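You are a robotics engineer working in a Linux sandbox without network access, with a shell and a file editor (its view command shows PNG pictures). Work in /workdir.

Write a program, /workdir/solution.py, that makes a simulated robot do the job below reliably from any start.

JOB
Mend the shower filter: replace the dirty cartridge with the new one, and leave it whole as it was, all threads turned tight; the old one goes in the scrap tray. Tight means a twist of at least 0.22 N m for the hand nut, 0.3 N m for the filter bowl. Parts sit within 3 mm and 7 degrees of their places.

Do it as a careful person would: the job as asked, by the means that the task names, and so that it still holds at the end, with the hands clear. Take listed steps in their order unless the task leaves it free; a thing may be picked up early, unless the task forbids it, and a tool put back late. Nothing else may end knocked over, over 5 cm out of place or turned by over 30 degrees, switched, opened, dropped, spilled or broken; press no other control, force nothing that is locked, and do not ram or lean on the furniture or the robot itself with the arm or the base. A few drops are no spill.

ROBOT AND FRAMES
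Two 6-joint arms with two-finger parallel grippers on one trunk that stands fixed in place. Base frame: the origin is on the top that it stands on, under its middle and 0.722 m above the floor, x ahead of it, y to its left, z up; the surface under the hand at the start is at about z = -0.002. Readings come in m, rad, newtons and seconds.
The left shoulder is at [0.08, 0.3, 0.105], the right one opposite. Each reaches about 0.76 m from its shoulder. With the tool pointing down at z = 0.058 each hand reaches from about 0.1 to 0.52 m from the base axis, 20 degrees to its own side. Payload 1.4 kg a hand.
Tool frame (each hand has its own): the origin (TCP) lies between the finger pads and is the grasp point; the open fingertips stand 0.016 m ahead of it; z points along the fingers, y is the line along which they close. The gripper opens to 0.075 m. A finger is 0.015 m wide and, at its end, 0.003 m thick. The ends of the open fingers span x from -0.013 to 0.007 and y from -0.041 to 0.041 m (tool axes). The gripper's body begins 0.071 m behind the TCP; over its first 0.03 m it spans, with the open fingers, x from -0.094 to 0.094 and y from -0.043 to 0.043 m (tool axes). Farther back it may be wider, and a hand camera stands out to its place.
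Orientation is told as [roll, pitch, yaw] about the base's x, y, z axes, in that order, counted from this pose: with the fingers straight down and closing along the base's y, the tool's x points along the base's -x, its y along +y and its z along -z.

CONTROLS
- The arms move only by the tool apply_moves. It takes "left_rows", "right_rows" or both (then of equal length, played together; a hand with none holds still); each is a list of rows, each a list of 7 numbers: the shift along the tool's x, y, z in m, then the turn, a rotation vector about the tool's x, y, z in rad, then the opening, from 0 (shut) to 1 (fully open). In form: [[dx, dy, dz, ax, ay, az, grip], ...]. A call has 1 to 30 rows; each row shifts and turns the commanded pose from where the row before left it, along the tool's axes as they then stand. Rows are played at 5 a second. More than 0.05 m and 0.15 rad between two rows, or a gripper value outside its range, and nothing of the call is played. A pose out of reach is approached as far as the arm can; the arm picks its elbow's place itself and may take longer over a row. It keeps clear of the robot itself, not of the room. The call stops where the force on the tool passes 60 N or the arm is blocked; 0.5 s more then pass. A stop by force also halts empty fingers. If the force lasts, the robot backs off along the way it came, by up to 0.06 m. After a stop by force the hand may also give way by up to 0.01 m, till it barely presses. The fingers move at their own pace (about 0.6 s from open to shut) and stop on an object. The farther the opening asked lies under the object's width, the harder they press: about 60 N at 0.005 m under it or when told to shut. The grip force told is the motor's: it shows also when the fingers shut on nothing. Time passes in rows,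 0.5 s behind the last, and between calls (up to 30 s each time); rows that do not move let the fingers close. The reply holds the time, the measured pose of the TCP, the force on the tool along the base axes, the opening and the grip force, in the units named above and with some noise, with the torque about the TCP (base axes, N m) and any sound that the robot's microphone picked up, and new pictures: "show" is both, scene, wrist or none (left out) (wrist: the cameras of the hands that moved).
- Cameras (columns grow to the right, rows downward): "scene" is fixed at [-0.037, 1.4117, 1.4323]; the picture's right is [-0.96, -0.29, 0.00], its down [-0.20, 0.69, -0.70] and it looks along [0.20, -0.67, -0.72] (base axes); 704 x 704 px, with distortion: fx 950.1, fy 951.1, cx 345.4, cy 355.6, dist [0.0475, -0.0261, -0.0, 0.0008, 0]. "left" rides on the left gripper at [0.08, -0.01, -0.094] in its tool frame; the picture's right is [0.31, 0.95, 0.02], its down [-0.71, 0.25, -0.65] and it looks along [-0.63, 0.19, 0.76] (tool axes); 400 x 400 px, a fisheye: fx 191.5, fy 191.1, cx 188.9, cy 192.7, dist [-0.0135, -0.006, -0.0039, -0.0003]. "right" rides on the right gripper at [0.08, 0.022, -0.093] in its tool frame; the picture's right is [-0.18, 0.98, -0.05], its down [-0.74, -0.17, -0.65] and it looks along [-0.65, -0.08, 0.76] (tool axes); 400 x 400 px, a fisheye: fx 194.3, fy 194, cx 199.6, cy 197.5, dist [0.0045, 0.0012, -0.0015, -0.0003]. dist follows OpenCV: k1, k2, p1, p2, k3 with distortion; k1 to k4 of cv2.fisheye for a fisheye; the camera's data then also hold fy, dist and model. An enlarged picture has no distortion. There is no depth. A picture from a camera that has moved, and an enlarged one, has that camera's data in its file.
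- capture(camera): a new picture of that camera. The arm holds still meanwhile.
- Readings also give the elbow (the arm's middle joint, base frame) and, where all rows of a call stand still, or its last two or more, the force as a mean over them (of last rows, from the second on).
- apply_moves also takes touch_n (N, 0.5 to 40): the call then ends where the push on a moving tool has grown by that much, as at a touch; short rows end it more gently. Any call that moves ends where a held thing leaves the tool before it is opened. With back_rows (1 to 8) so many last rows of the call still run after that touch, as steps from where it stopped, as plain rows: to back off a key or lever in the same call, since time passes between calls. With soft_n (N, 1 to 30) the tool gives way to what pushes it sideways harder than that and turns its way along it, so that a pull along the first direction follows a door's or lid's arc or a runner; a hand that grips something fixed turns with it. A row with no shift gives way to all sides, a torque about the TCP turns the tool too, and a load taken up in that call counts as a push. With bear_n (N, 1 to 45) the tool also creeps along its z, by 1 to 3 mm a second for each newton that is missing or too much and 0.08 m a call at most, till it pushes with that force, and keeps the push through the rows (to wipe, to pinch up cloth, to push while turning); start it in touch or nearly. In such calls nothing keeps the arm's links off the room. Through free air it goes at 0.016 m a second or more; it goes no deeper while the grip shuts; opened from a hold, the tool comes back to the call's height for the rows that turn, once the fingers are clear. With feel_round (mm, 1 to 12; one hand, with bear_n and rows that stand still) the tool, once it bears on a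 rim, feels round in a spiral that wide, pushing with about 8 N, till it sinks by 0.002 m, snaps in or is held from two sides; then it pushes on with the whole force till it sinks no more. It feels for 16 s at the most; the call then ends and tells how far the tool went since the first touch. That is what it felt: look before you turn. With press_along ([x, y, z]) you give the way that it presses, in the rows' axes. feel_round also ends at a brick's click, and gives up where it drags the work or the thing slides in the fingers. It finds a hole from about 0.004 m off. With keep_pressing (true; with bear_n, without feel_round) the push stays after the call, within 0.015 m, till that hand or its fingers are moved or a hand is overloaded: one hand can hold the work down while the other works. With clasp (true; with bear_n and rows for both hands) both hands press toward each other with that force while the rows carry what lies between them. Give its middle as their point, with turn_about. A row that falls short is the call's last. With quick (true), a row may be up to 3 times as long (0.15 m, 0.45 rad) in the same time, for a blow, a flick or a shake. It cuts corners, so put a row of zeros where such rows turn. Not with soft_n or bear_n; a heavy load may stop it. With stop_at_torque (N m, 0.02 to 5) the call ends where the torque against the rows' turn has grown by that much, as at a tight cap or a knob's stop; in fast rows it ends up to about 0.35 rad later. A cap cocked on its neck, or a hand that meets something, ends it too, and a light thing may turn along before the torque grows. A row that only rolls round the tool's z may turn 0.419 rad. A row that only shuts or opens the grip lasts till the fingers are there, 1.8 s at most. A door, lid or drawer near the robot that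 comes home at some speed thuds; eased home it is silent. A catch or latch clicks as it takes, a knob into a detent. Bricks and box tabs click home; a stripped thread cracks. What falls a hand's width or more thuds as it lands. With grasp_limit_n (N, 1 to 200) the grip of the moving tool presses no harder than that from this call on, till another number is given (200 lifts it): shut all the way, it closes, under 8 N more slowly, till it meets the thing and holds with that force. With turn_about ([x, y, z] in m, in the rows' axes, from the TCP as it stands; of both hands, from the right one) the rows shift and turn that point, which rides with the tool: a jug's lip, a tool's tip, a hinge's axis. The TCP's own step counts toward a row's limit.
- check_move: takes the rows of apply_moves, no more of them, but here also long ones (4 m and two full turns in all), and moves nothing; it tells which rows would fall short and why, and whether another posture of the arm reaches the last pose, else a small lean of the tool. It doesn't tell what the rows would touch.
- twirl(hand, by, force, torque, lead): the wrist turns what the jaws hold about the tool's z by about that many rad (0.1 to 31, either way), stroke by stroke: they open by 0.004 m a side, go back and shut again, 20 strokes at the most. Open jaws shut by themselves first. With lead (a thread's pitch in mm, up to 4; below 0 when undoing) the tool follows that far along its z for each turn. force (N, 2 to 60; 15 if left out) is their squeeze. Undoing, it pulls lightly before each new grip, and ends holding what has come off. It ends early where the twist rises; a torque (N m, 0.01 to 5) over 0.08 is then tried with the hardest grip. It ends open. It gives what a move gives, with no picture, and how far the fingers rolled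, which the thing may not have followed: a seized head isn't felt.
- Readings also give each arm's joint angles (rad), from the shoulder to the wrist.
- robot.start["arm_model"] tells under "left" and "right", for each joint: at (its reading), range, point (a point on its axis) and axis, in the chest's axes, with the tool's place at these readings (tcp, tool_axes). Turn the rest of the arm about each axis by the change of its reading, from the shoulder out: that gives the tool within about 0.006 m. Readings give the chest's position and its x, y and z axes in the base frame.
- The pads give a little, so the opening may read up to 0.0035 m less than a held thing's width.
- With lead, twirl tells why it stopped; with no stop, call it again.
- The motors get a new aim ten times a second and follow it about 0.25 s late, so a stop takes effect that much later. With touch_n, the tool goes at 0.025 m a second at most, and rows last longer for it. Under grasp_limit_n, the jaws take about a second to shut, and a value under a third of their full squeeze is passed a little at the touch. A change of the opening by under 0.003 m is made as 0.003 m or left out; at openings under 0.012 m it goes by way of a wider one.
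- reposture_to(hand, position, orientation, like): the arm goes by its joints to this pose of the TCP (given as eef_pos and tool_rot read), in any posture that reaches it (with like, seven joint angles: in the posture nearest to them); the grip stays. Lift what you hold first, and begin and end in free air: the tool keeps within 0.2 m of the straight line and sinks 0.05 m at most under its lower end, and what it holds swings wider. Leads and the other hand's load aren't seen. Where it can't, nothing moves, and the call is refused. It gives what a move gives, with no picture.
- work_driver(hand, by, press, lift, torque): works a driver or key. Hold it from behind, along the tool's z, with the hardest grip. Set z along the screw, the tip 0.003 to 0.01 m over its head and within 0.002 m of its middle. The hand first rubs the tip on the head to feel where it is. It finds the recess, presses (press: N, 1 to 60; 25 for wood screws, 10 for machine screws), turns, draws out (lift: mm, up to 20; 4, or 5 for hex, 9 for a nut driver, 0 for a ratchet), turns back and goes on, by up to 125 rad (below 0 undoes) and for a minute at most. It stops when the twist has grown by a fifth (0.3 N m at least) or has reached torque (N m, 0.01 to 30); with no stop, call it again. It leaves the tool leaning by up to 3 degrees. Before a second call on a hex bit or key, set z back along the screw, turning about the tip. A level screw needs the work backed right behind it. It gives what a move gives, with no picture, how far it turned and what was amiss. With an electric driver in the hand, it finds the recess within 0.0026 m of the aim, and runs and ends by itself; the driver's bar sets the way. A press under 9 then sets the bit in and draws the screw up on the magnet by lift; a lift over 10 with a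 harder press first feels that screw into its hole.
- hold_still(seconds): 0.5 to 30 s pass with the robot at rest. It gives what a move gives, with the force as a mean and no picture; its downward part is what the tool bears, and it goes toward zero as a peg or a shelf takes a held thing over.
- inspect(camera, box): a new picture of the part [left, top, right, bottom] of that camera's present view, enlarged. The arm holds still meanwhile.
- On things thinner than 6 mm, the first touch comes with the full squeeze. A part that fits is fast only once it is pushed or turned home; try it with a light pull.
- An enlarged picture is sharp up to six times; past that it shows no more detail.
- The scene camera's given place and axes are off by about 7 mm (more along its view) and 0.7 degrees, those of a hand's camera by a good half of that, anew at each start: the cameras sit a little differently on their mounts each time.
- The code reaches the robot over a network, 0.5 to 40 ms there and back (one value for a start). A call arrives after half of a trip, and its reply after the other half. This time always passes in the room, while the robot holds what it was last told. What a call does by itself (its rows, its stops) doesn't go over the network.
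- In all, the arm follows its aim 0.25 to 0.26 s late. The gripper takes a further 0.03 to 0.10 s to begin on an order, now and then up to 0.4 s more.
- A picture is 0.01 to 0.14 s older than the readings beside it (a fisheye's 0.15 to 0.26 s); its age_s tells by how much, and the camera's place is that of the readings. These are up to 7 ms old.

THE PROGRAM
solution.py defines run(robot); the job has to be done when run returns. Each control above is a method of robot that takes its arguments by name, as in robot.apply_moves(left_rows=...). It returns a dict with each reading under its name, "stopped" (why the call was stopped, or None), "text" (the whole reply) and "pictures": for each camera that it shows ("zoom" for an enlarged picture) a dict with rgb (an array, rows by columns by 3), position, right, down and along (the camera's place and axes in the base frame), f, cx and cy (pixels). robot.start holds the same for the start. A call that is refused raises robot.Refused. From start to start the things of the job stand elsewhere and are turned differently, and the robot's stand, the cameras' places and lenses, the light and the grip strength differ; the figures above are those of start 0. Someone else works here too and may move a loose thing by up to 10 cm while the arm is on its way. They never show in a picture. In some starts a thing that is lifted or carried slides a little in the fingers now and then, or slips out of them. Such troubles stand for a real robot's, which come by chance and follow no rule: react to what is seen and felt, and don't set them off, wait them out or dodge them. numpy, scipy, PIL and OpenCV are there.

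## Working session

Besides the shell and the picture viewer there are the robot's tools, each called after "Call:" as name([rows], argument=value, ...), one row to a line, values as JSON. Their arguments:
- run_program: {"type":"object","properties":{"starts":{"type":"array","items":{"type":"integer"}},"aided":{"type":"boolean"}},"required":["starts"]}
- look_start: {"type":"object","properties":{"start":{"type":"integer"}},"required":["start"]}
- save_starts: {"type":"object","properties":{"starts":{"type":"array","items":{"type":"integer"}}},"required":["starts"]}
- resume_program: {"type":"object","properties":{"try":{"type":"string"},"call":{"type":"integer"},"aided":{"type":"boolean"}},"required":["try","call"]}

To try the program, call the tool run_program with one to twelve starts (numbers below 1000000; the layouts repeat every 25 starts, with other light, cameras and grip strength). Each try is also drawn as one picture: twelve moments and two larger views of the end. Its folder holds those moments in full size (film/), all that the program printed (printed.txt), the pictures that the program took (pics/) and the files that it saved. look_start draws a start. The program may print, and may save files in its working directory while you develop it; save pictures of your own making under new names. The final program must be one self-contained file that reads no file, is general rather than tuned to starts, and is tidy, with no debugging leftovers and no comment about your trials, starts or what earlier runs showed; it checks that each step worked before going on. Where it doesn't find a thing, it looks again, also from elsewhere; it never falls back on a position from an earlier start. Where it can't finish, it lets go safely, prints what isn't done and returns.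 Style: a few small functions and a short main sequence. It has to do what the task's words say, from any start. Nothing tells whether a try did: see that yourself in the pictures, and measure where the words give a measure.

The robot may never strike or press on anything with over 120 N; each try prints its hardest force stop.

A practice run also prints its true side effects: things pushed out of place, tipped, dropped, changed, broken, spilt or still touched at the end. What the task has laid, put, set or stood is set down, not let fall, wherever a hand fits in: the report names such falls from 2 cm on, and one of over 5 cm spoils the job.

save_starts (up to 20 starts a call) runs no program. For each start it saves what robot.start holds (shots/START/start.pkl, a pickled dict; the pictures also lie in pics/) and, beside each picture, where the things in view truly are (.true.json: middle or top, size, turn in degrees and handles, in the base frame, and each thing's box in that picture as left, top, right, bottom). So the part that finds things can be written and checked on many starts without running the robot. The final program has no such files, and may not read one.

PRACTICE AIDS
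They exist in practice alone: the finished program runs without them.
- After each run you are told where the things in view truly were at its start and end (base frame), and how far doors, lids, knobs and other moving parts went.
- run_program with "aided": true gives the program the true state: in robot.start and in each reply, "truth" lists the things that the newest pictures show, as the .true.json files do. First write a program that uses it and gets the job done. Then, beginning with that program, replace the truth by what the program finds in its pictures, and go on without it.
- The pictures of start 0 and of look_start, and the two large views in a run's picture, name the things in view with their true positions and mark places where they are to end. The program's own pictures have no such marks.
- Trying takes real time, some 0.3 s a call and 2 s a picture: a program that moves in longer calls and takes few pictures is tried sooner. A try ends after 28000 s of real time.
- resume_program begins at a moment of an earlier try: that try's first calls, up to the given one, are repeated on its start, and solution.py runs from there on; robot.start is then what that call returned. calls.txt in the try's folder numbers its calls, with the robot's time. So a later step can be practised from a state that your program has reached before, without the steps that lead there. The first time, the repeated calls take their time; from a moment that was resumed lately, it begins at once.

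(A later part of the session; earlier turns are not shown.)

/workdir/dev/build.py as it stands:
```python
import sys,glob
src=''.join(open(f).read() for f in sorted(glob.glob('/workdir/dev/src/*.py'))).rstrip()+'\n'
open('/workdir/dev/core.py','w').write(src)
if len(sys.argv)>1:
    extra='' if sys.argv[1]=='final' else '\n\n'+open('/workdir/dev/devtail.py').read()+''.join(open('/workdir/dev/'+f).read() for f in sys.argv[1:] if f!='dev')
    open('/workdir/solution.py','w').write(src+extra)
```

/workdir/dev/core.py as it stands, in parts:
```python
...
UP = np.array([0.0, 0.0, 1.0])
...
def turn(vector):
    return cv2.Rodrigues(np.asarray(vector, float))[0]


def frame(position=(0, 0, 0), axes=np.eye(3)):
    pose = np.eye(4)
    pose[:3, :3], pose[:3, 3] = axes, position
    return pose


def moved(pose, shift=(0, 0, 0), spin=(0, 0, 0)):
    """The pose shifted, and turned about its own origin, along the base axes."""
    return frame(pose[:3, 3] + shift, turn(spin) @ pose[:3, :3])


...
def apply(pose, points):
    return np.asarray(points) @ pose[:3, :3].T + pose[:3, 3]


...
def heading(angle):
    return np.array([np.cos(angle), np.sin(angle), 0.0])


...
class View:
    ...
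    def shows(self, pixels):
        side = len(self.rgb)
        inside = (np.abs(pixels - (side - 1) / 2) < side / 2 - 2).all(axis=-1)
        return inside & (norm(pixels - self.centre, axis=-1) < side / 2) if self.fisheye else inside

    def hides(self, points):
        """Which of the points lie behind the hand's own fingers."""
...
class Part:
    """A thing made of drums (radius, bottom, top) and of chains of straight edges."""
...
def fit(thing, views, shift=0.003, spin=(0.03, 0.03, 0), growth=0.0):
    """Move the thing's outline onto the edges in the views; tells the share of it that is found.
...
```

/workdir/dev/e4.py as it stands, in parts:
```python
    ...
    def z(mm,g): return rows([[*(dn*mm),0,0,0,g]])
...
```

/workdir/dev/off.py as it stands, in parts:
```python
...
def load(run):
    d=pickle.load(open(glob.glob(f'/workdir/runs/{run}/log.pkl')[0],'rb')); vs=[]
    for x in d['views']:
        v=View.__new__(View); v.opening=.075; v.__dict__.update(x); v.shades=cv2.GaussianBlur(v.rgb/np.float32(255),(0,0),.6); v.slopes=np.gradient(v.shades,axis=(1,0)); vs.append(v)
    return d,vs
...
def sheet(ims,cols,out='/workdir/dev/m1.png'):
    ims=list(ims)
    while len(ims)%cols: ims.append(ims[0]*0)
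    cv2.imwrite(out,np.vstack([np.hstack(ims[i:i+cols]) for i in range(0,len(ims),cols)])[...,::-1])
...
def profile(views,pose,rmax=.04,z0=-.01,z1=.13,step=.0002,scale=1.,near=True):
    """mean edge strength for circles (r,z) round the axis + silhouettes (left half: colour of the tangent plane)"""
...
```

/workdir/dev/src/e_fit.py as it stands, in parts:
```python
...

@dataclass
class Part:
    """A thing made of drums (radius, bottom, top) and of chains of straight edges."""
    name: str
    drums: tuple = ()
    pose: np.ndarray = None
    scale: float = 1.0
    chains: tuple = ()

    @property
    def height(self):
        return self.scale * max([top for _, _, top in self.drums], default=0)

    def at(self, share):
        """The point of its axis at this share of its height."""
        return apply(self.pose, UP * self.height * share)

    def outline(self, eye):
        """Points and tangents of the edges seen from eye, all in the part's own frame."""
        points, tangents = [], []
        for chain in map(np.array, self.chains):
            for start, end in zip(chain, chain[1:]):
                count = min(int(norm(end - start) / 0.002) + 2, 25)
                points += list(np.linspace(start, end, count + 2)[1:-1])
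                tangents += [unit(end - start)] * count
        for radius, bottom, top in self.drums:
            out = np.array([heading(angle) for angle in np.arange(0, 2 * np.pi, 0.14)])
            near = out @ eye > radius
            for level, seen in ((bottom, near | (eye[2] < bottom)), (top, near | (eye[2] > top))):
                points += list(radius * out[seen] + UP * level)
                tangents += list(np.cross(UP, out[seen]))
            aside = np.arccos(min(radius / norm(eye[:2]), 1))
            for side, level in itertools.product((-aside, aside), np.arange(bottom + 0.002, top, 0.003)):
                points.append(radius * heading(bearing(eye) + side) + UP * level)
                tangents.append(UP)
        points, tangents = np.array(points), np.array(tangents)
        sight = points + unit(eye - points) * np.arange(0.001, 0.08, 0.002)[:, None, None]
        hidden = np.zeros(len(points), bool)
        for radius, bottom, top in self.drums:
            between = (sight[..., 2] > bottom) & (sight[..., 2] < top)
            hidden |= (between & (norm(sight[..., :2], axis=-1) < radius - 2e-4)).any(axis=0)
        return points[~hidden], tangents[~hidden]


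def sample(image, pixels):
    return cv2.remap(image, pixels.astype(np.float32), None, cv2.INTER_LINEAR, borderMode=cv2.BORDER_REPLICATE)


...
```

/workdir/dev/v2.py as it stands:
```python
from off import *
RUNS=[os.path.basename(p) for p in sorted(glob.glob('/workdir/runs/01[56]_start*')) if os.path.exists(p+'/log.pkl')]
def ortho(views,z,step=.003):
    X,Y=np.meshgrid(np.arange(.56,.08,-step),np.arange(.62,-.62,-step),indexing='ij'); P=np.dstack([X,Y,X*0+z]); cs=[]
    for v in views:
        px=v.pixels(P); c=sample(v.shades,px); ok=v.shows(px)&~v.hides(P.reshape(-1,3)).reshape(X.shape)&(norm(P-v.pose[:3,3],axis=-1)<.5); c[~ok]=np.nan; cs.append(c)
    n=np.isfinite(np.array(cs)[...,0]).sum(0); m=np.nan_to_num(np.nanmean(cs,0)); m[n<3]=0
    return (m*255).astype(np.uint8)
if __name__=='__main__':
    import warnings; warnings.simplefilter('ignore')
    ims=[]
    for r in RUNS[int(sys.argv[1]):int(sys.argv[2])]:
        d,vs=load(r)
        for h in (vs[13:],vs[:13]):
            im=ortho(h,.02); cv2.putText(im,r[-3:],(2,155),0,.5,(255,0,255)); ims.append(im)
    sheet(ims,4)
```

View /workdir/dev/m1.png

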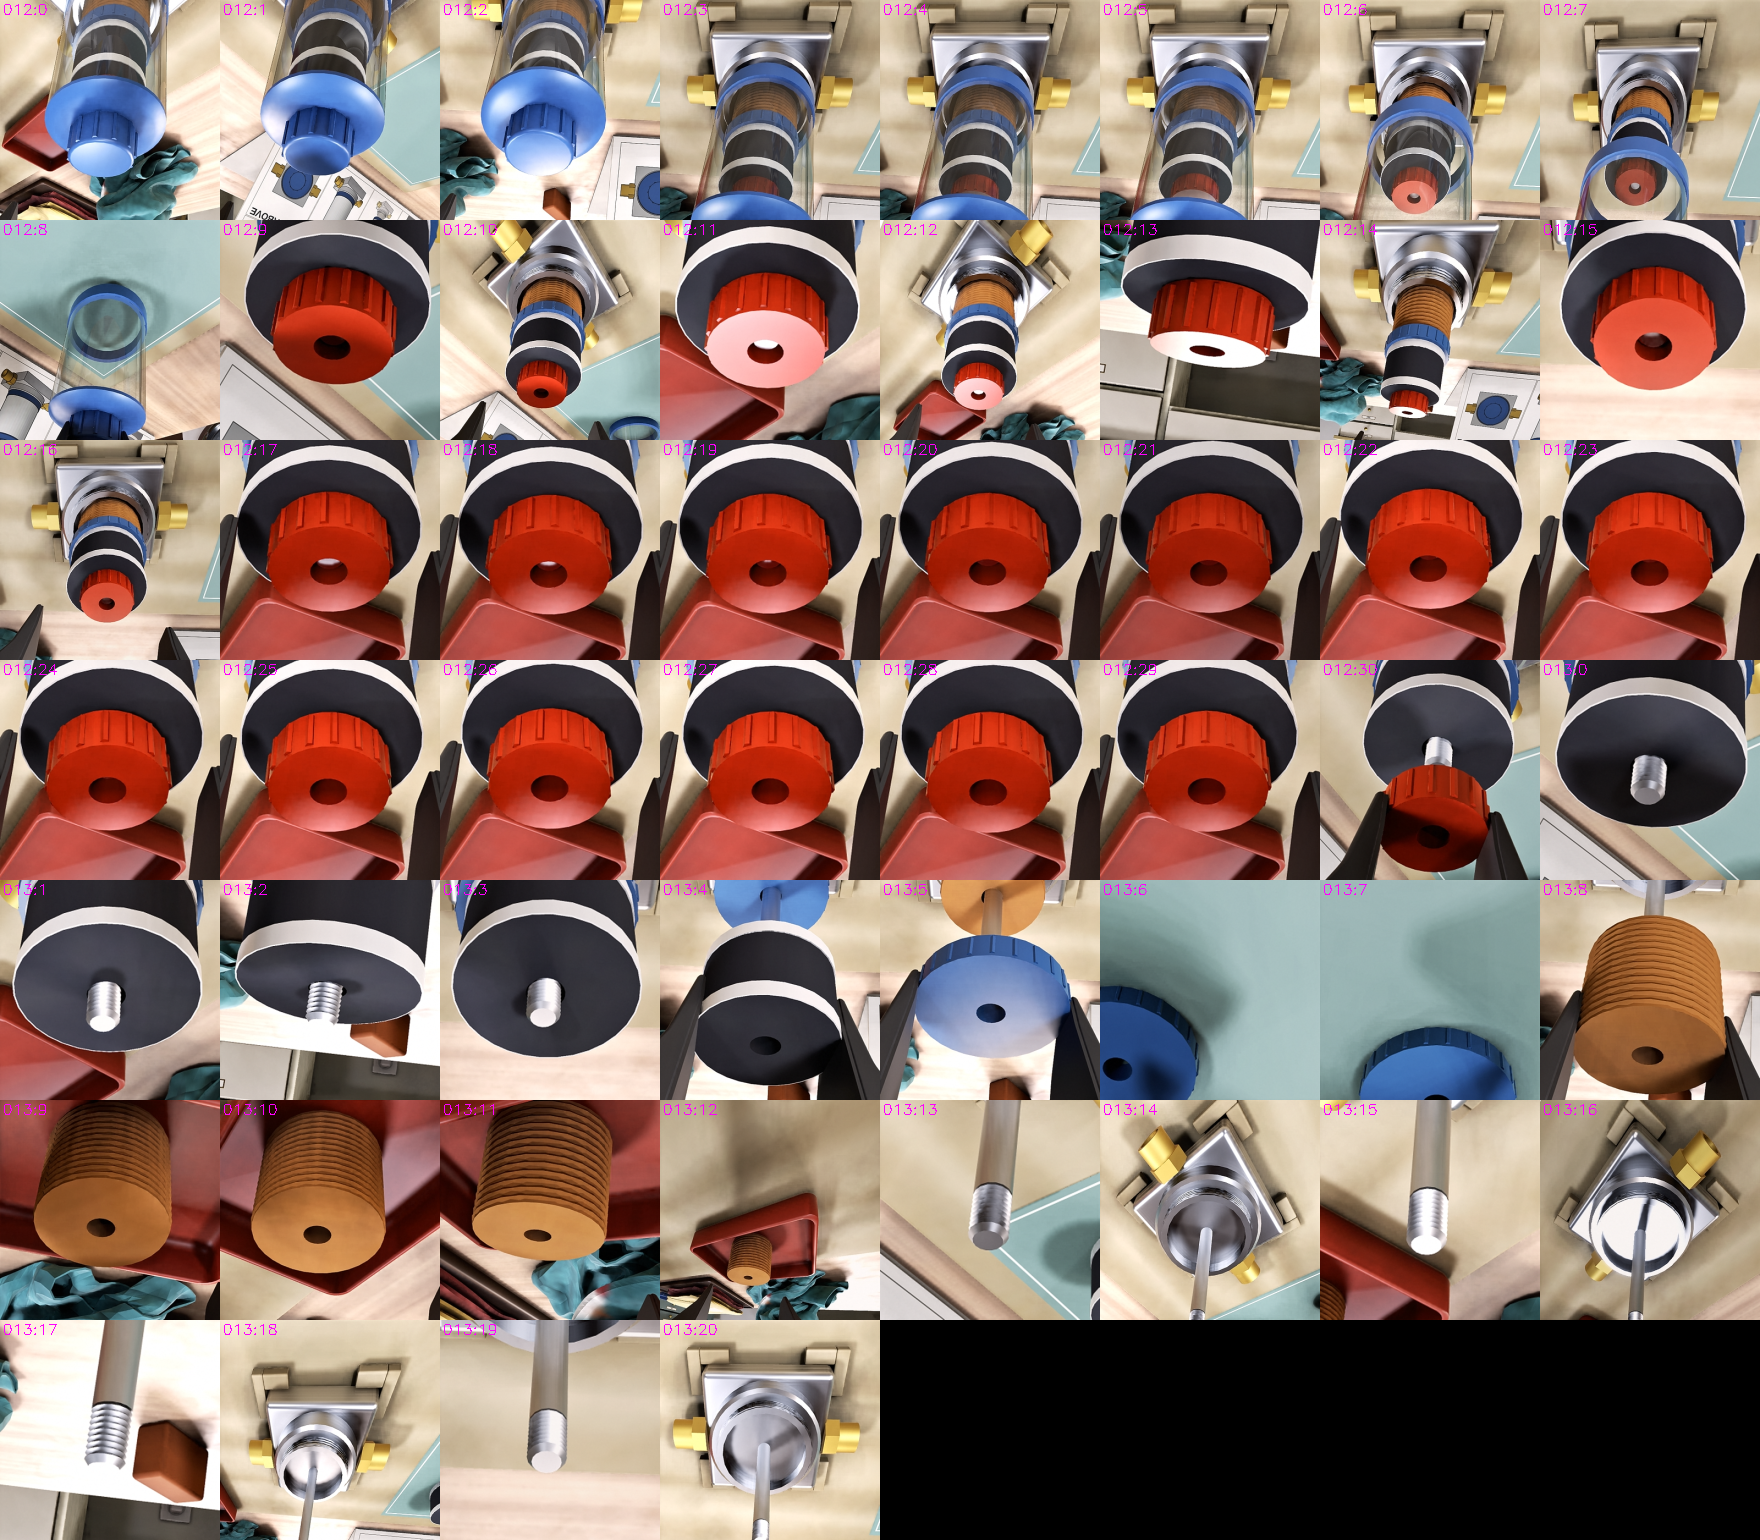

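```bash
cd /workdir/dev; python3 - <<'E'
s=open('src/e_fit.py').read()
s=s.replace('''    """A thing made of drums (radius, bottom, top) and of chains of straight edges."""
    name: str
    drums: tuple = ()
    pose: np.ndarray = None
    scale: float = 1.0
    chains: tuple = ()
''','''    """A thing made of drums (radius, bottom, top) and of chains of straight edges."""
    name: str
    drums: tuple = ()
    bore: float = 0.0
    colour: tuple = ()
    chains: tuple = ()
    pose: np.ndarray = None
    scale: float = 1.0
''').replace("@dataclass\nclass Part","@dataclass(eq=False)\nclass Part")
s=s.replace('''        for radius, bottom, top in self.drums:
            out = np.array([heading(angle) for angle in np.arange(0, 2 * np.pi, 0.14)])
''','''        out = np.array([heading(angle) for angle in np.arange(0, 2 * np.pi, 0.14)])
        if self.bore:
            for level in (0, self.drums[-1][2]):
                points += list(self.bore * out[::2] + UP * level)
                tangents += list(np.cross(UP, out[::2]))
        for radius, bottom, top in self.drums:
''')
open('src/e_fit.py','w').write(s)
E
python3 build.py; cat > v5.py <<'E'
from v2 import *
from scipy.ndimage import gaussian_filter, maximum_filter
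WOOD=(205,180,150)
def places(colour,radius,level,views):
    cell=.004
    x,y=np.mgrid[.08:.52:cell,-.64:.64:cell]; points=np.dstack([x,y,np.full(x.shape,level)]); total=count=0
    for view in views:
        pixels=view.pixels(points); seen=view.shows(pixels)&(norm(points-view.pose[:3,3],axis=-1)<.5)
        seen[seen]=~view.hides(points[seen])
        total=total+seen[...,None]*np.log(sample(view.shades,pixels)+.08); count=count+seen
    known=count>=2; mosaic=total/np.maximum(count,1)[...,None]
    mosaic-=np.median(mosaic[known&(x<.4)],axis=0)
    wanted=np.log((np.array(colour)+20)/(np.array(WOOD)+20)); weigh=np.eye(3)-.2
    like=known*np.maximum(1-norm((mosaic-wanted)@weigh,axis=-1)/norm(wanted@weigh),0)
    score=gaussian_filter(like,.5*radius/cell)-gaussian_filter(like,1.5*radius/cell)
    peaks=(score==maximum_filter(score,11))&(score>.05)
    return sorted(zip(score[peaks],map(tuple,points[peaks]),gaussian_filter(mosaic,(.4*radius/cell,)*2+(0,))[peaks]),reverse=True,key=lambda a:a[0])
if __name__=='__main__':
  for r in RUNS:
    d,vs=load(r); T=d['extra']['T']; print(r[-3:],end=' ')
    for name,col,rad,lev in [('filter bowl',(70,115,190),.03,.138),('scrap tray',(170,55,55),.05,.018),('mat',(150,190,175),.085,.008),('new cartridge',(235,230,228),.021,.025)]:
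        c=sorted(places(col,rad,lev,vs[13:])+places(col,rad,lev,vs[:13]),reverse=True,key=lambda a:a[0])
        t=np.array(T[name]['centre']) if name in T else np.array(c[0][1])
        if name=='mat' and 'filter bowl' in T: t=np.array(T['filter bowl']['centre'])+[0,.2,0]
        tol=.08 if name=='mat' else .03
        good=[x for x in c if norm((x[1]-t)[:2])<tol]; bad=[x for x in c if norm((x[1]-t)[:2])>=tol]
        print('|',name[-4:],(f'{good[0][0]:.2f} e{norm((good[0][1]-t)[:2])*1e3:2.0f} {good[0][2].round(1)}' if good else 'NONE').ljust(26),f'{bad[0][0]:.2f}' if bad else '-   ',end=' ')
    print()
E
time python3 v5.py
```

```text
100 | bowl 0.43 e11 [-0.7 -0.3  0.2]  0.17 | tray 0.38 e 9 [-0.2 -0.7 -0.7]  0.40 | mat 0.41 e47 [-0.1  0.1  0.2]  0.08 | idge NONE                       0.33 
102 | bowl 0.49 e 4 [-0.8 -0.3  0.2]  0.18 | tray 0.33 e21 [-0.1 -0.6 -0.6]  0.21 | mat 0.24 e29 [-0.2 -0.   0. ]  0.16 | idge 0.34 e11 [0.2 0.3 0.4]     0.29 
103 | bowl 0.44 e12 [-0.9 -0.5  0. ]  0.19 | tray 0.25 e18 [-0.  -0.5 -0.4]  0.31 | mat 0.26 e62 [-0.1  0.   0.1]  0.12 | idge 0.33 e13 [0.2 0.2 0.3]     0.39 
104 | bowl 0.38 e 9 [-0.7 -0.3  0.1]  0.14 | tray 0.54 e12 [-0.2 -0.9 -0.8]  0.16 | mat 0.37 e31 [-0.3 -0.   0. ]  0.18 | idge 0.31 e16 [0.1 0.3 0.3]     0.31 
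105 | bowl 0.43 e12 [-0.9 -0.4  0.1]  0.16 | tray 0.46 e 8 [-0.4 -1.1 -1. ]  0.14 | mat 0.45 e36 [-0.3 -0.   0.1]  0.05 | idge 0.49 e12 [0.2 0.3 0.4]     0.37 
107 | bowl 0.42 e13 [-0.7 -0.3  0.2]  0.13 | tray 0.55 e 8 [-0.1 -0.9 -0.8]  0.34 | mat 0.41 e35 [-0.2  0.   0.1]  0.14 | idge NONE                       0.39 
108 | bowl 0.39 e23 [-0.7 -0.4  0.1]  0.38 | tray 0.38 e24 [-0.3 -0.8 -0.7]  0.36 | mat 0.51 e26 [-0.3  0.   0.1]  0.11 | idge 0.22 e10 [0.2 0.3 0.4]     0.43 
109 | bowl 0.43 e 9 [-0.7 -0.4  0.1]  0.16 | tray 0.45 e27 [-0.2 -1.1 -1. ]  0.17 | mat 0.38 e26 [-0.2 -0.   0.1]  0.10 | idge 0.22 e19 [0.2 0.3 0.4]     0.34 
110 | bowl 0.44 e 3 [-0.7 -0.3  0.2]  0.15 | tray 0.36 e12 [-0.1 -0.7 -0.6]  0.22 | mat 0.36 e47 [-0.2  0.   0.1]  0.12 | idge 0.44 e21 [0.2 0.2 0.4]     0.40 
111 | bowl 0.44 e20 [-0.9 -0.5 -0. ]  0.17 | tray 0.41 e20 [-0.1 -0.8 -0.6]  0.23 | mat 0.32 e27 [-0.1  0.1  0.2]  0.16 | idge 0.41 e19 [0.  0.1 0.3]     0.34 
112 | bowl 0.42 e 9 [-0.8 -0.4  0.1]  0.15 | tray 0.48 e10 [-0.3 -1.1 -1. ]  0.13 | mat 0.40 e11 [-0.3 -0.   0. ]  0.21 | idge 0.40 e 7 [0.1 0.2 0.3]     0.32 
113 | bowl 0.40 e 9 [-0.9 -0.4  0. ]  0.14 | tray 0.45 e 8 [-0.2 -0.9 -1. ]  0.24 | mat 0.38 e21 [-0.3 -0.   0. ]  0.13 | idge 0.41 e16 [0.1 0.1 0.3]     0.34 
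114 | bowl 0.47 e15 [-0.7 -0.2  0.2]  0.15 | tray 0.48 e 4 [-0.1 -0.8 -0.9]  0.24 | mat 0.37 e28 [-0.1  0.1  0.1]  0.12 | idge 0.17 e29 [0.2 0.4 0.4]     0.33 
115 | bowl 0.43 e 8 [-1.  -0.5  0. ]  0.15 | tray 0.46 e 1 [-0.1 -0.8 -0.7]  0.18 | mat 0.33 e 5 [-0.1  0.   0.1]  -    | idge 0.40 e19 [0.1 0.2 0.3]     0.35 
116 | bowl 0.42 e 7 [-0.8 -0.4  0.1]  0.15 | tray 0.42 e 4 [-0.1 -0.7 -0.7]  0.23 | mat 0.41 e31 [-0.2  0.   0.1]  0.06 | idge 0.35 e10 [0.1 0.3 0.3]     0.35 
117 | bowl 0.44 e 9 [-0.9 -0.5 -0. ]  0.18 | tray 0.41 e17 [-0.1 -0.7 -0.6]  0.37 | mat 0.29 e38 [-0.1  0.1  0.2]  0.23 | idge 0.27 e16 [0.2 0.2 0.4]     0.39 
118 | bowl 0.42 e 4 [-0.9 -0.4  0.1]  0.17 | tray NONE                       0.34 | mat 0.40 e45 [-0.2  0.   0.1]  0.12 | idge 0.44 e14 [0.  0.1 0.3]     0.47 
119 | bowl 0.49 e 3 [-0.7 -0.3  0.2]  0.18 | tray 0.50 e 6 [-0.2 -1.  -0.9]  0.22 | mat 0.33 e15 [-0.1  0.   0.1]  0.10 | idge 0.27 e18 [0.2 0.2 0.3]     0.41 
120 | bowl 0.43 e 4 [-0.8 -0.4  0. ]  0.14 | tray 0.49 e14 [-0.2 -1.  -0.9]  0.18 | mat 0.23 e34 [-0.1  0.   0.1]  0.06 | idge 0.32 e17 [0.  0.1 0.2]     0.36 
122 | bowl 0.42 e 0 [-0.7 -0.4  0.1]  0.15 | tray 0.43 e 0 [-0.2 -0.9 -1. ]  0.21 | mat 0.28 e 0 [-0.1  0.   0.1]  0.08 | idge 0.39 e 0 [0.1 0.1 0.3]     0.37 
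123 | bowl 0.42 e21 [-0.7 -0.3  0.2]  0.15 | tray 0.45 e22 [-0.2 -1.  -1.1]  0.23 | mat 0.35 e22 [-0.2  0.   0.1]  0.18 | idge 0.22 e13 [0.2 0.3 0.4]     0.37 
real	0m21.189s
user	0m20.784s
sys	0m0.386s
```

```bash
cd /workdir/dev; cat > v6.py <<'E'
from v2 import *
for r in RUNS[:8]:
    d,vs=load(r); T=d['extra']['T']; print(r[-3:],[T[n]['size'] for n in ('service board','scrap tray','filter head','new cartridge') if n in T])
def flat(v,pose,half,step):
    a=np.arange(half,-half,-step); X,Y=np.meshgrid(a,a,indexing='ij'); P=apply(pose,np.dstack([X,Y,X*0])); im=sample(v.rgb,v.pixels(P))
    for t in np.arange(-.2,.21,.01):
        k=int(round((half-t)/step))
        if 0<=k<len(a): c=(255,0,255) if abs(t)<1e-6 else (0,255,255); im[k,::6]=c; im[::6,k]=c
    return im
if __name__=='__main__':
    d,vs=load('013*'); z=[vs[i] for i in (14,16,18,20)]; t=z[0].truth; print(t['filter head'],t['service board'])
    head=Part('h',[(.028,0,.009),(.0033,.009,.082)],.024,pose=frame(np.array(t['filter head']['centre'])*[1,1,0]+UP*.04,turn(UP*np.radians(t['filter head']['yaw']+90))),scale=1.05)
    head=Part('h',[(.028,0.005,.009)],.024,pose=head.pose,scale=1.05)
    print(fit(head,z,.006),fit(head,z,.002),head.pose)
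    sheet([flat(z[i],moved(head.pose,UP*h*1.05)@np.diag([1.05,1.05,1,1]),.055,.00025) for i in (0,3) for h in (0,-.022,-.026,-.032)],4)
E
python3 v6.py
```

```text
100 [[0.762, 0.223, 0.018], [0.116, 0.084, 0.02], [0.089, 0.074, 0.113], [0.042, 0.042, 0.035]]
102 [[0.804, 0.235, 0.019], [0.103, 0.089, 0.023], [0.094, 0.078, 0.12], [0.044, 0.044, 0.037]]
103 [[0.813, 0.238, 0.019], [0.119, 0.087, 0.021], [0.095, 0.079, 0.121], [0.045, 0.045, 0.038]]
104 [[0.767, 0.225, 0.018], [0.112, 0.089, 0.021], [0.09, 0.075, 0.114], [0.042, 0.042, 0.036]]
105 [[0.8, 0.234, 0.019], [0.104, 0.086, 0.023], [0.094, 0.078, 0.119], [0.044, 0.044, 0.037]]
107 [[0.772, 0.226, 0.018], [0.11, 0.095, 0.022], [0.09, 0.075, 0.115], [0.042, 0.042, 0.036]]
108 [[0.774, 0.227, 0.018], [0.106, 0.094, 0.022], [0.091, 0.076, 0.115], [0.042, 0.042, 0.036]]
109 [[0.775, 0.227, 0.018], [0.108, 0.088, 0.021], [0.091, 0.076, 0.115], [0.043, 0.043, 0.036]]
{'name': 'filter head', 'centre': [0.338, 0.207, 0.065], 'size': [0.095, 0.079, 0.121], 'yaw': -97.0, 'tilt': 0, 'foot_top_z': [0.005, 0.126]} {'name': 'service board', 'centre': [0.328, 0.128, 0.002], 'size': [0.813, 0.238, 0.019], 'yaw': -97.0, 'tilt': 0, 'foot_top_z': [-0.007, 0.012]}
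0.37749105142405653 0.3783270709818065 [[ 0.9924  0.1219  0.0173  0.3381]
 [-0.1218  0.9925 -0.0036  0.2141]
 [-0.0176  0.0015  0.9998  0.0351]
 [ 0.      0.      0.      1.    ]]
```

View /workdir/dev/m1.png

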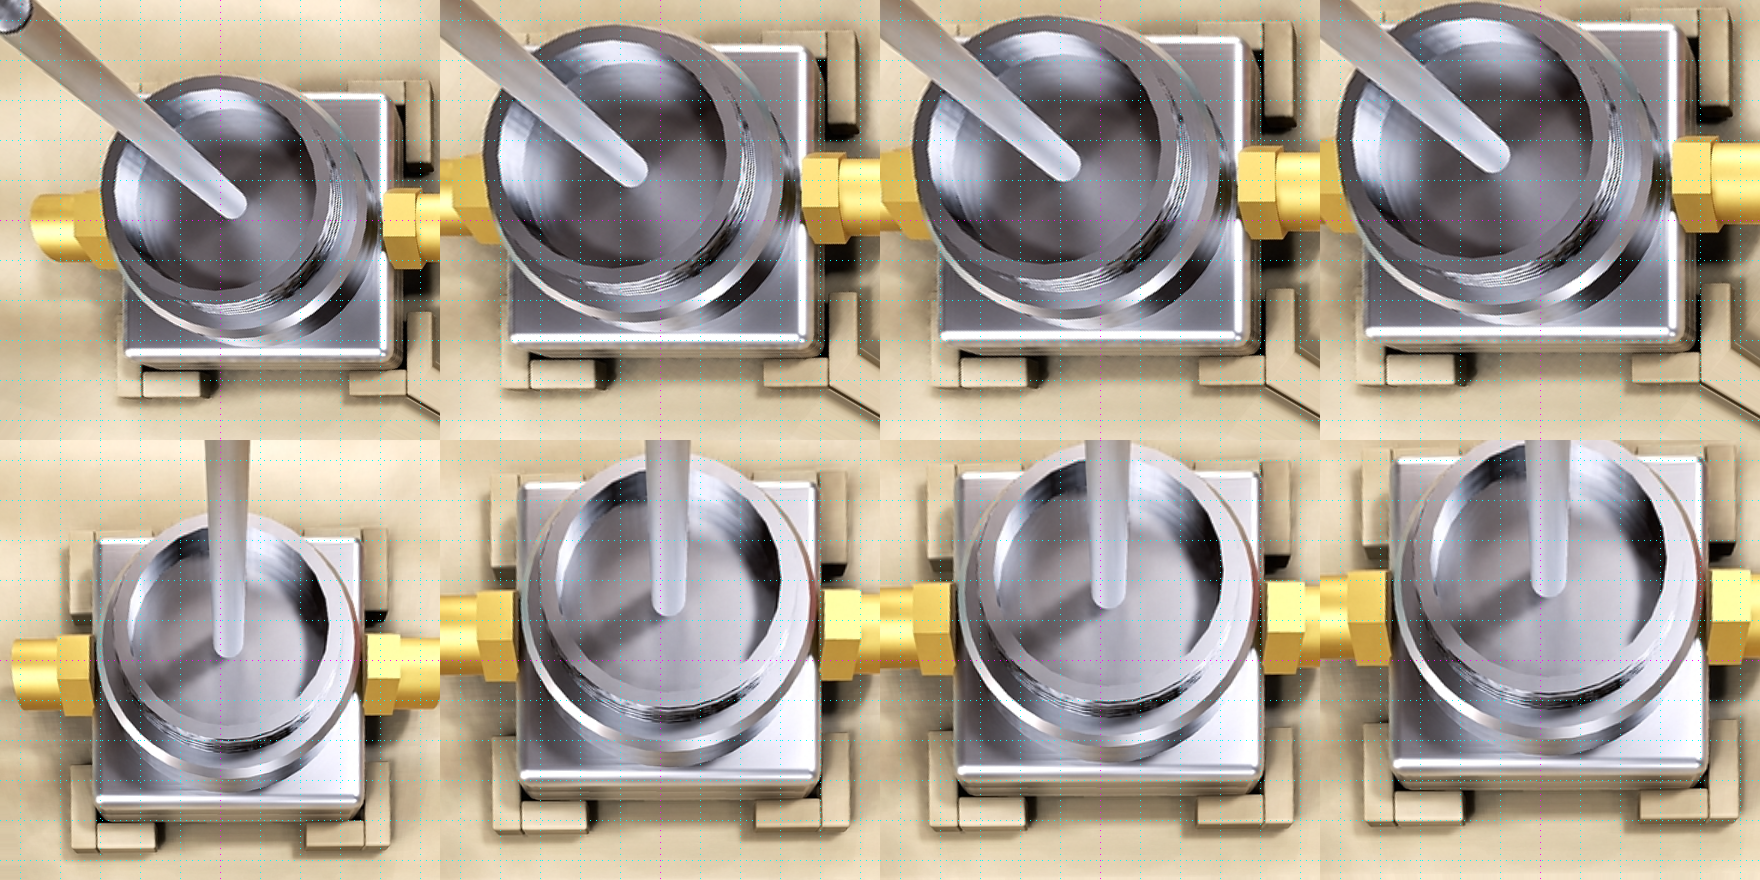

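```bash
cd /workdir/dev; cat > v7.py <<'E'
from v2 import *
def flat(v,pose,half,step,g=.01):
    a=np.arange(half,-half,-step); X,Y=np.meshgrid(a,a,indexing='ij'); P=apply(pose,np.dstack([X,Y,X*0])); im=sample(v.rgb,v.pixels(P))
    for t in np.arange(-.5,.51,g):
        k=int(round((half-t)/step))
        if 0<=k<len(a): c=(255,0,255) if abs(t)<1e-6 else (0,0,255); im[k,::6]=c; im[::6,k]=c
    return im
if __name__=='__main__':
    ims=[]
    for r,i in (('015_start109',17),('015_start105',17)):
        d,vs=load(r); t=d['extra']['T']['service board']; s=t['size'][0]/.775
        pose=frame(np.array(t['centre'])+UP*.002,turn(UP*np.radians(t['yaw']+90)))@np.diag([s,s,1,1])@frame([0,.2,0])
        ims.append(flat(vs[i],pose,.2,.0006,.05))
    d,vs=load('013*'); z=[vs[i] for i in (13,14,15,16,17,18,19,20)]
    rod=Part('r',[(.0032,0,.072),(.0034,.072,.082),(.0026,.082,.083)],pose=frame([.339,.212,.036]),scale=1.05)
    print(fit(rod,z,.003),fit(rod,z,.002),rod.pose)
    im,pk=profile(z[1::2],rod.pose,.045,-.035,.02,.0002,1.05); print(pk)
    im2,pk=profile(z[::2],rod.pose,.006,.065,.088,.00005,1.05); print(pk)
    H=len(ims[0]); pad=lambda im:cv2.copyMakeBorder(im,0,H-len(im),0,max(0,H-im.shape[1]),0)[:,:H]
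    sheet(ims+[pad(im),pad(im2)],2)
E
python3 v7.py
```

```text
0.4988096588243699 0.5050335354891774 [[ 0.9996  0.      0.0267  0.343 ]
 [ 0.      1.     -0.0021  0.2115]
 [-0.0267  0.0021  0.9996  0.0319]
 [ 0.      0.      0.      1.    ]]
[(32.0, 1.4, 0.52), (33.6, -0.8, 0.47), (24.2, 9.4, 0.46), (28.2, 8.6, 0.46), (33.4, -2.0, 0.46), (27.4, 9.6, 0.43), (27.0, 5.0, 0.39), (31.2, 4.2, 0.39), (29.4, 6.4, 0.38), (26.4, 6.2, 0.37)]
[(3.4, 72.0, 0.31), (3.1, 71.4, 0.31), (2.7, 71.0, 0.3), (3.6, 72.3, 0.3), (4.0, 72.5, 0.27), (2.0, 70.1, 0.25), (2.6, 83.2, 0.24), (1.4, 70.2, 0.23), (0.6, 69.3, 0.22), (1.0, 69.5, 0.21)]
```

View /workdir/dev/m1.png

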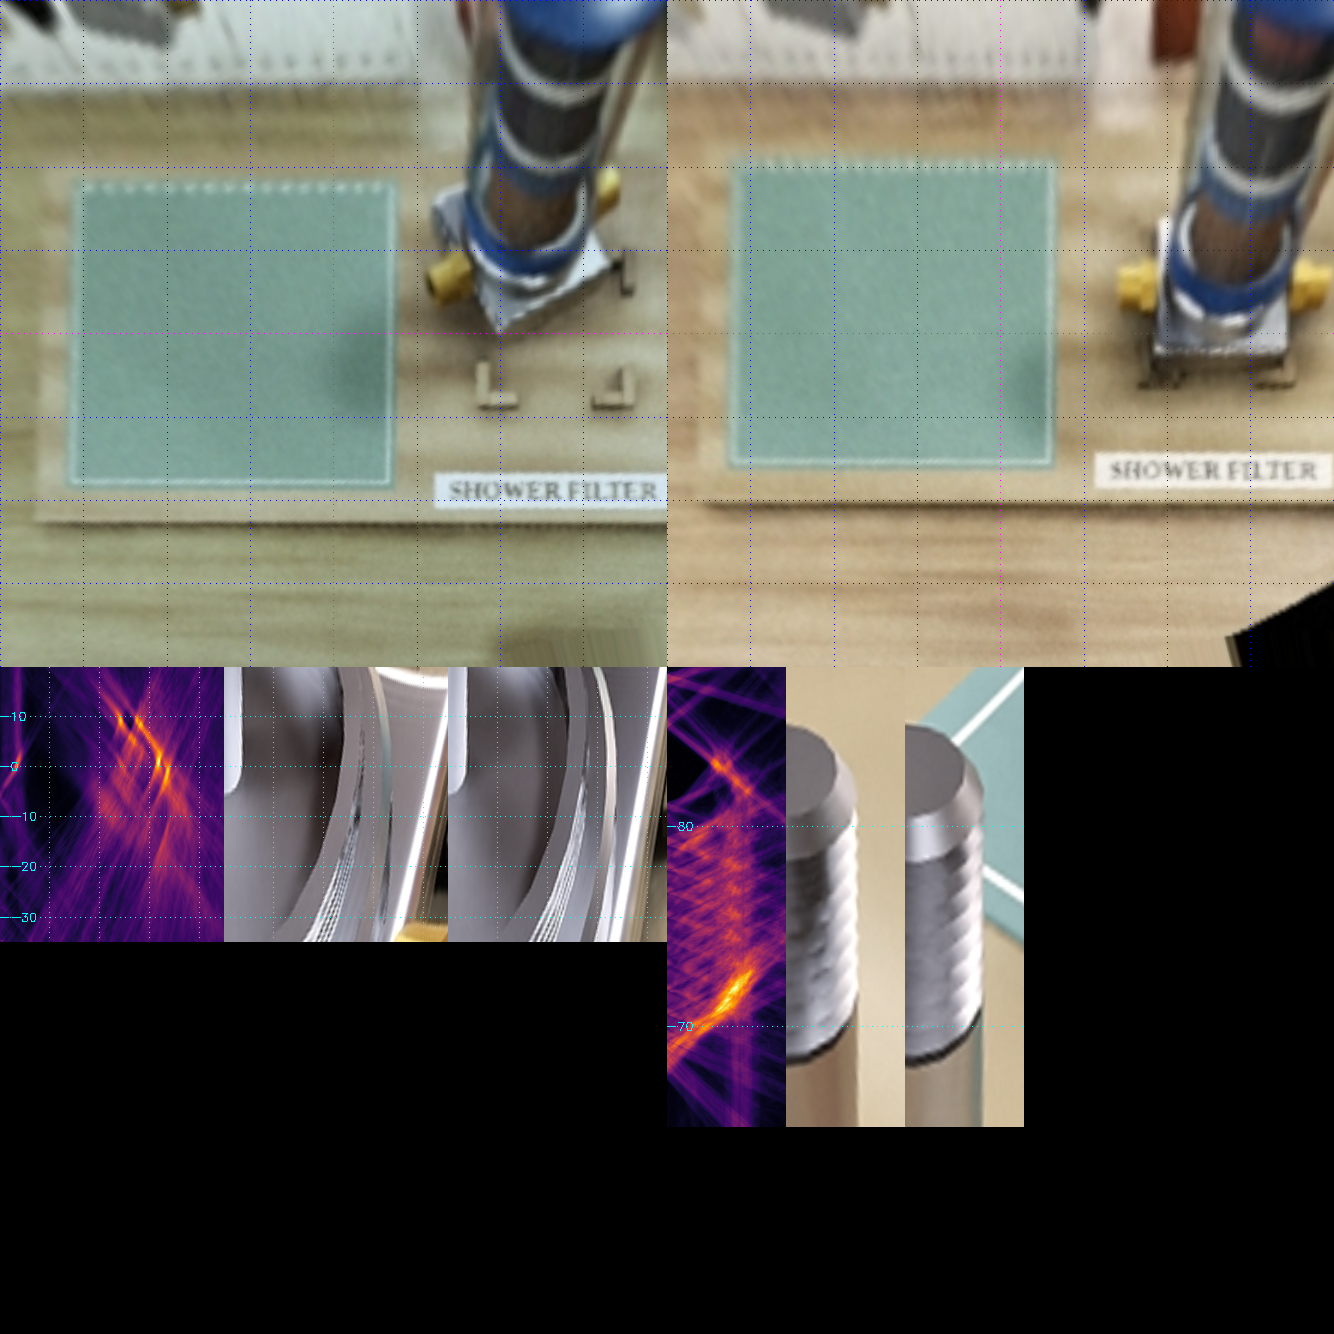

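```bash
cd /workdir/dev
cat e4.py e5.py | cut -c1-260; grep -a -E "pull|lift|up" ../runs/010*/out.txt ../runs/012*/out.txt | cut -c12-170 | head -24; python3 - <<'E'
from off import *
d,vs=load('012*'); print(vs[3].rgb.shape,vs[3].focal,vs[3].centre,[k for n,k,o in d['log'] if n=='inspect'][3])
E
```

```text
@dev
def run(robot):
    arm,more=load_arm(robot,'010*/cp3'); b=Part(**more['b']); knob=b.at(1)-UP*.011-[0,.002,0]; N=('filter bowl','filter head')
    swing(arm,knob,.2,-1.1,0); arm.settle(); arm.lead*=0; arm.play([arm.chain(arm.motors)[0]]); ref=arm.command
    def rows(r): arm.note(robot.apply_moves(left_rows=r)); return (gap(ref,arm.read_pose)*1e3).round(1)
    dn=(ref[:3,:3].T@(-UP*.001))
    def z(mm,g): return rows([[*(dn*mm),0,0,0,g]])
    def probe(tag):
        a=[]
        for i in range(2):
            z(-12,.7); a.append(z(12,.7))
        print(tag,np.mean(a,0))
    probe('start')
    for i in range(3): z(0,0); z(0,.7); z(-12,.7); z(12,.7)
    probe('3 x shut/open')
    for i in range(2):
        print(z(0,0)); print(z(10,0),arm.reading('ft_force')); q=arm.joints_for(moved(ref,-UP*.01))
        rows([[0]*7]*8); J=arm.chain(arm.motors)[1]; print('lag',(q-arm.motors)*1e3,'F',arm.reading('mean force'),'Jz',J[2]); print(z(-10,0)); print(z(0,.7))
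        probe('press, back, open')
    print(z(0,0)); print(rows([[0,0,0,0,0,0,0]])); print(rows([[0,.004,0,0,0,0,0]])); print(z(0,.7)); print(arm.reply['text'][-300:]); rows([[0,-.004,0,0,0,0,.7]]); probe('side, open')
    sp=(ref[:3,:3].T@(UP*.1))
    for i in range(2):
        z(0,0); print(rows([[0,0,0,*sp,0]]*8)); print(z(0,.7)); rows([[0,0,0,*-sp,.7]]*8); probe('stroke')
    for i in range(2):
        print(rows([[0,0,0,*sp,.7]]*10)); rows([[0,0,0,*-sp,.7]]*20);rows([[0,0,0,*sp,.7]]*10); probe('open stroke')
@dev
def run(robot):
    arm,more=load_arm(robot,'010*/cp8'); b=Part(**more['b']); N=('filter bowl','filter head'); top=b.at(1); s=1.05; b.scale=s; b.pose=frame(top-UP*b.height)
    arm.move(moved(arm.aim,UP*.012)); z=[]
    for sw in (-.8,.8,0):
        arm.move(arm.stance(top+UP*.045,.55 if sw else .4,sw),rest=2)
        if sw<0: arm.anchor(); arm.jaws(.075)
        z.append(arm.look(top-UP*.02,.05))
    print(fit(b,z,.004,(.0,.0,0)),b.at(1)); knob=b.at(1)-UP*.009; axis=knob*[1,1,0]; seat=.1517-.1143*s; board=seat-.032*s
    arm.jaws(.052); arm.move(hold(arm,knob+UP*.02,.45),hold(arm,knob,.45),speed=.05); arm.settle(); arm.jaws(0,30); show(arm,'shut',*N)
    for h in (.004,.008,.015,.05,.1):
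        arm.move(hold(arm,knob+UP*h,.45),speed=.05); show(arm,f'lift {h}',*N); arm.look(axis+UP*.06,.06)
    yaw=np.radians(-97); along=-heading(yaw); across=heading(yaw+np.pi/2); mat=axis+along*.2+UP*board
    spot=mat+along*.05+across*.03
    arm.move(hold(arm,spot*[1,1,0]+UP*(knob[2]+.1),.45),hold(arm,spot+UP*(b.height-.009+.01),.45)); arm.settle(); show(arm,'over',N[0]); arm.look(spot+UP*.05,.07)
    arm.move(moved(arm.aim,-UP*.01),speed=.02); show(arm,'down',N[0]); arm.move(arm.aim,press=3); show(arm,'press',N[0]); arm.move(arm.aim); arm.jaws(.06); arm.move(moved(arm.aim,UP*.06))
    nut=axis+UP*(seat+.087*s)
    for sw,l in ((.9,.3),(-.9,.3),(0,.8),(0,.1)):
        arm.move(arm.stance(nut+UP*.03,l,sw),rest=2); arm.look(nut-UP*.005,.025); arm.look(nut-UP*.04,.06)
    save_arm(arm,'cpA',axis=axis,seat=seat,board=board,mat=mat,along=along,across=across,spot=spot)
    N=('hand nut','carbon block','filter head'); p=nut-UP*.007; lean=.1
    arm.jaws(.045); arm.move(hold(arm,p+UP*.015,lean,-1.1),hold(arm,p,lean,-1.1),speed=.05); arm.settle(); show(arm,'at',*N)
    for k in range(14):
        arm.jaws(0,30); arm.move(arm.aim,press=2)
        if k==0:
            for a in (-1.05,-1,-.9): arm.move(hold(arm,p,lean,a),press=2); show(arm,'break',*N)
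        swing(arm,p,lean,-1.1 if k else -.9,1.1,press=2); show(arm,'turned',*N)
        arm.move(hold(arm,p,lean,1.09))
        if k>3:
            arm.move(hold(arm,p+UP*.004,lean,1.09)); show(arm,'  pull',*N)
            if robot.T['hand nut']['foot_top_z'][0]>robot.T['filter head']['foot_top_z'][1]-.0005: break
            arm.move(hold(arm,p,lean,1.09))
        arm.jaws(.045); swing(arm,p,lean,1.09,-1.1); p=nut-UP*.007+UP*(robot.T['hand nut']['centre'][2]-.123); arm.move(hold(arm,p,lean,-1.1)); arm.settle(); print('   ',robot.tr('hand nut'))
        arm.look(p,.025)
    arm.move(hold(arm,p+UP*.02,.15,1.09),speed=.03); arm.look(p,.03)
    save_arm(arm,'cpB',axis=axis,seat=seat,board=board,mat=mat,along=along,across=across,spot=spot,p=p)
_start12/out.txt:14 lift 0.004 F [-3.9  0.9 -4.2] Tz 0.02 w 0.0337 lag [ 1.4  0.3  0.5  1.9 -2.1  2.1] ([0.336, 0.208, 0.109], -42.0, 0) ([0.337, 0.207, 0.065]
_start12/out.txt:16 lift 0.008 F [-0.8  0.8 -2.3] Tz -0.01 w 0.0337 lag [ 1.1  0.9  1.3  0.2 -6.8  3.6] ([0.336, 0.207, 0.112], -42.0, 1) ([0.337, 0.207, 0.065
_start12/out.txt:18 lift 0.015 F [-3.5  1.  -4.6] Tz 0.0 w 0.0337 lag [  1.7   0.7   3.7  -1.6 -13.4   3.3] ([0.335, 0.208, 0.117], -42.0, 1) ([0.337, 0.207, 0
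_start12/out.txt:20 lift 0.05 F [-2.   0.1 -3.2] Tz 0.02 w 0.0337 lag [  2.2   0.5   3.9  -1.6 -13.3   3.2] ([0.333, 0.208, 0.151], -42.0, 1) ([0.337, 0.207, 0
_start12/out.txt:22 lift 0.1 F [-2.8  1.  -3.6] Tz -0.03 w 0.0337 lag [  1.    0.9   4.   -0.9 -11.1   3.2] ([0.333, 0.208, 0.201], -42.0, 1) ([0.337, 0.207, 0
_start12/out.txt:99   pull F [-2.8 -0.2 -5.7] Tz 0.04 w 0.0264 lag [ 1.4  0.3  3.7 -3.9 -5.4  4.7] ([0.338, 0.207, 0.126], -34.0, 0) ([0.338, 0.208, 0.101], -1
_start12/out.txt:111   pull F [-4.8 -0.9 -5.1] Tz 0.01 w 0.0267 lag [ 1.   0.1  3.8 -6.7 -7.4  4.5] ([0.337, 0.208, 0.126], 91.0, 0) ([0.338, 0.208, 0.101], -1
_start12/out.txt:125   pull F [-3.1 -0.4 -6.5] Tz 0.04 w 0.0264 lag [ 1.6  0.3  4.5 -6.7 -3.1  1.9] ([0.337, 0.208, 0.126], -145.0, 0) ([0.338, 0.208, 0.101], 
_start12/out.txt:139   pull F [-2.9 -0.5 -4.9] Tz 0.0 w 0.0248 lag [ 1.7 -0.3  3.2 -8.1 -4.6  3.7] ([0.337, 0.208, 0.127], -21.0, 0) ([0.338, 0.208, 0.101], -1
_start12/out.txt:149   pull F [-1.6 -1.3 -4.5] Tz -0.03 w 0.0257 lag [ 0.9 -0.3  3.3 -7.4 -3.9  1.8] ([0.337, 0.208, 0.127], 106.0, 0) ([0.338, 0.208, 0.101], 
_start12/out.txt:160   pull F [-3.1 -0.3 -6. ] Tz -0.01 w 0.0267 lag [ 1.6  0.   3.4 -6.7 -3.2  2. ] ([0.337, 0.208, 0.128], -128.0, 0) ([0.337, 0.208, 0.101],
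_start12/out.txt:173   pull F [-1.6 -0.8 -4.3] Tz 0.02 w 0.0267 lag [  0.7  -1.    2.8 -13.1  -0.6   1.6] ([0.337, 0.208, 0.128], -3.0, 0) ([0.337, 0.208, 0.10
_start12/out.txt:185   pull F [-0.7 -1.3 -3.4] Tz 0.02 w 0.0261 lag [ 1.3 -0.2  3.4 -8.1 -4.6  2.8] ([0.337, 0.208, 0.128], 121.0, 0) ([0.337, 0.208, 0.101], -
_start12/out.txt:195   pull F [-0.6 -1.2 -5.5] Tz 0.03 w 0.0251 lag [  0.8  -1.7   4.2 -20.9  -3.    6.2] ([0.337, 0.209, 0.129], -113.0, 1) ([0.338, 0.209, 0.
_start12/out.txt:206   pull F [-1.3  0.2 -2. ] Tz -0.01 w 0.0261 lag [ 2.2 -1.1  0.1 -1.9 -0.6  3.9] ([0.336, 0.208, 0.134], 13.0, 2) ([0.337, 0.207, 0.101], -
(400, 400, 3) [474.1 474.1] [135.6 447.3] {'camera': 'left', 'box': [155, 49, 275, 170]}
```

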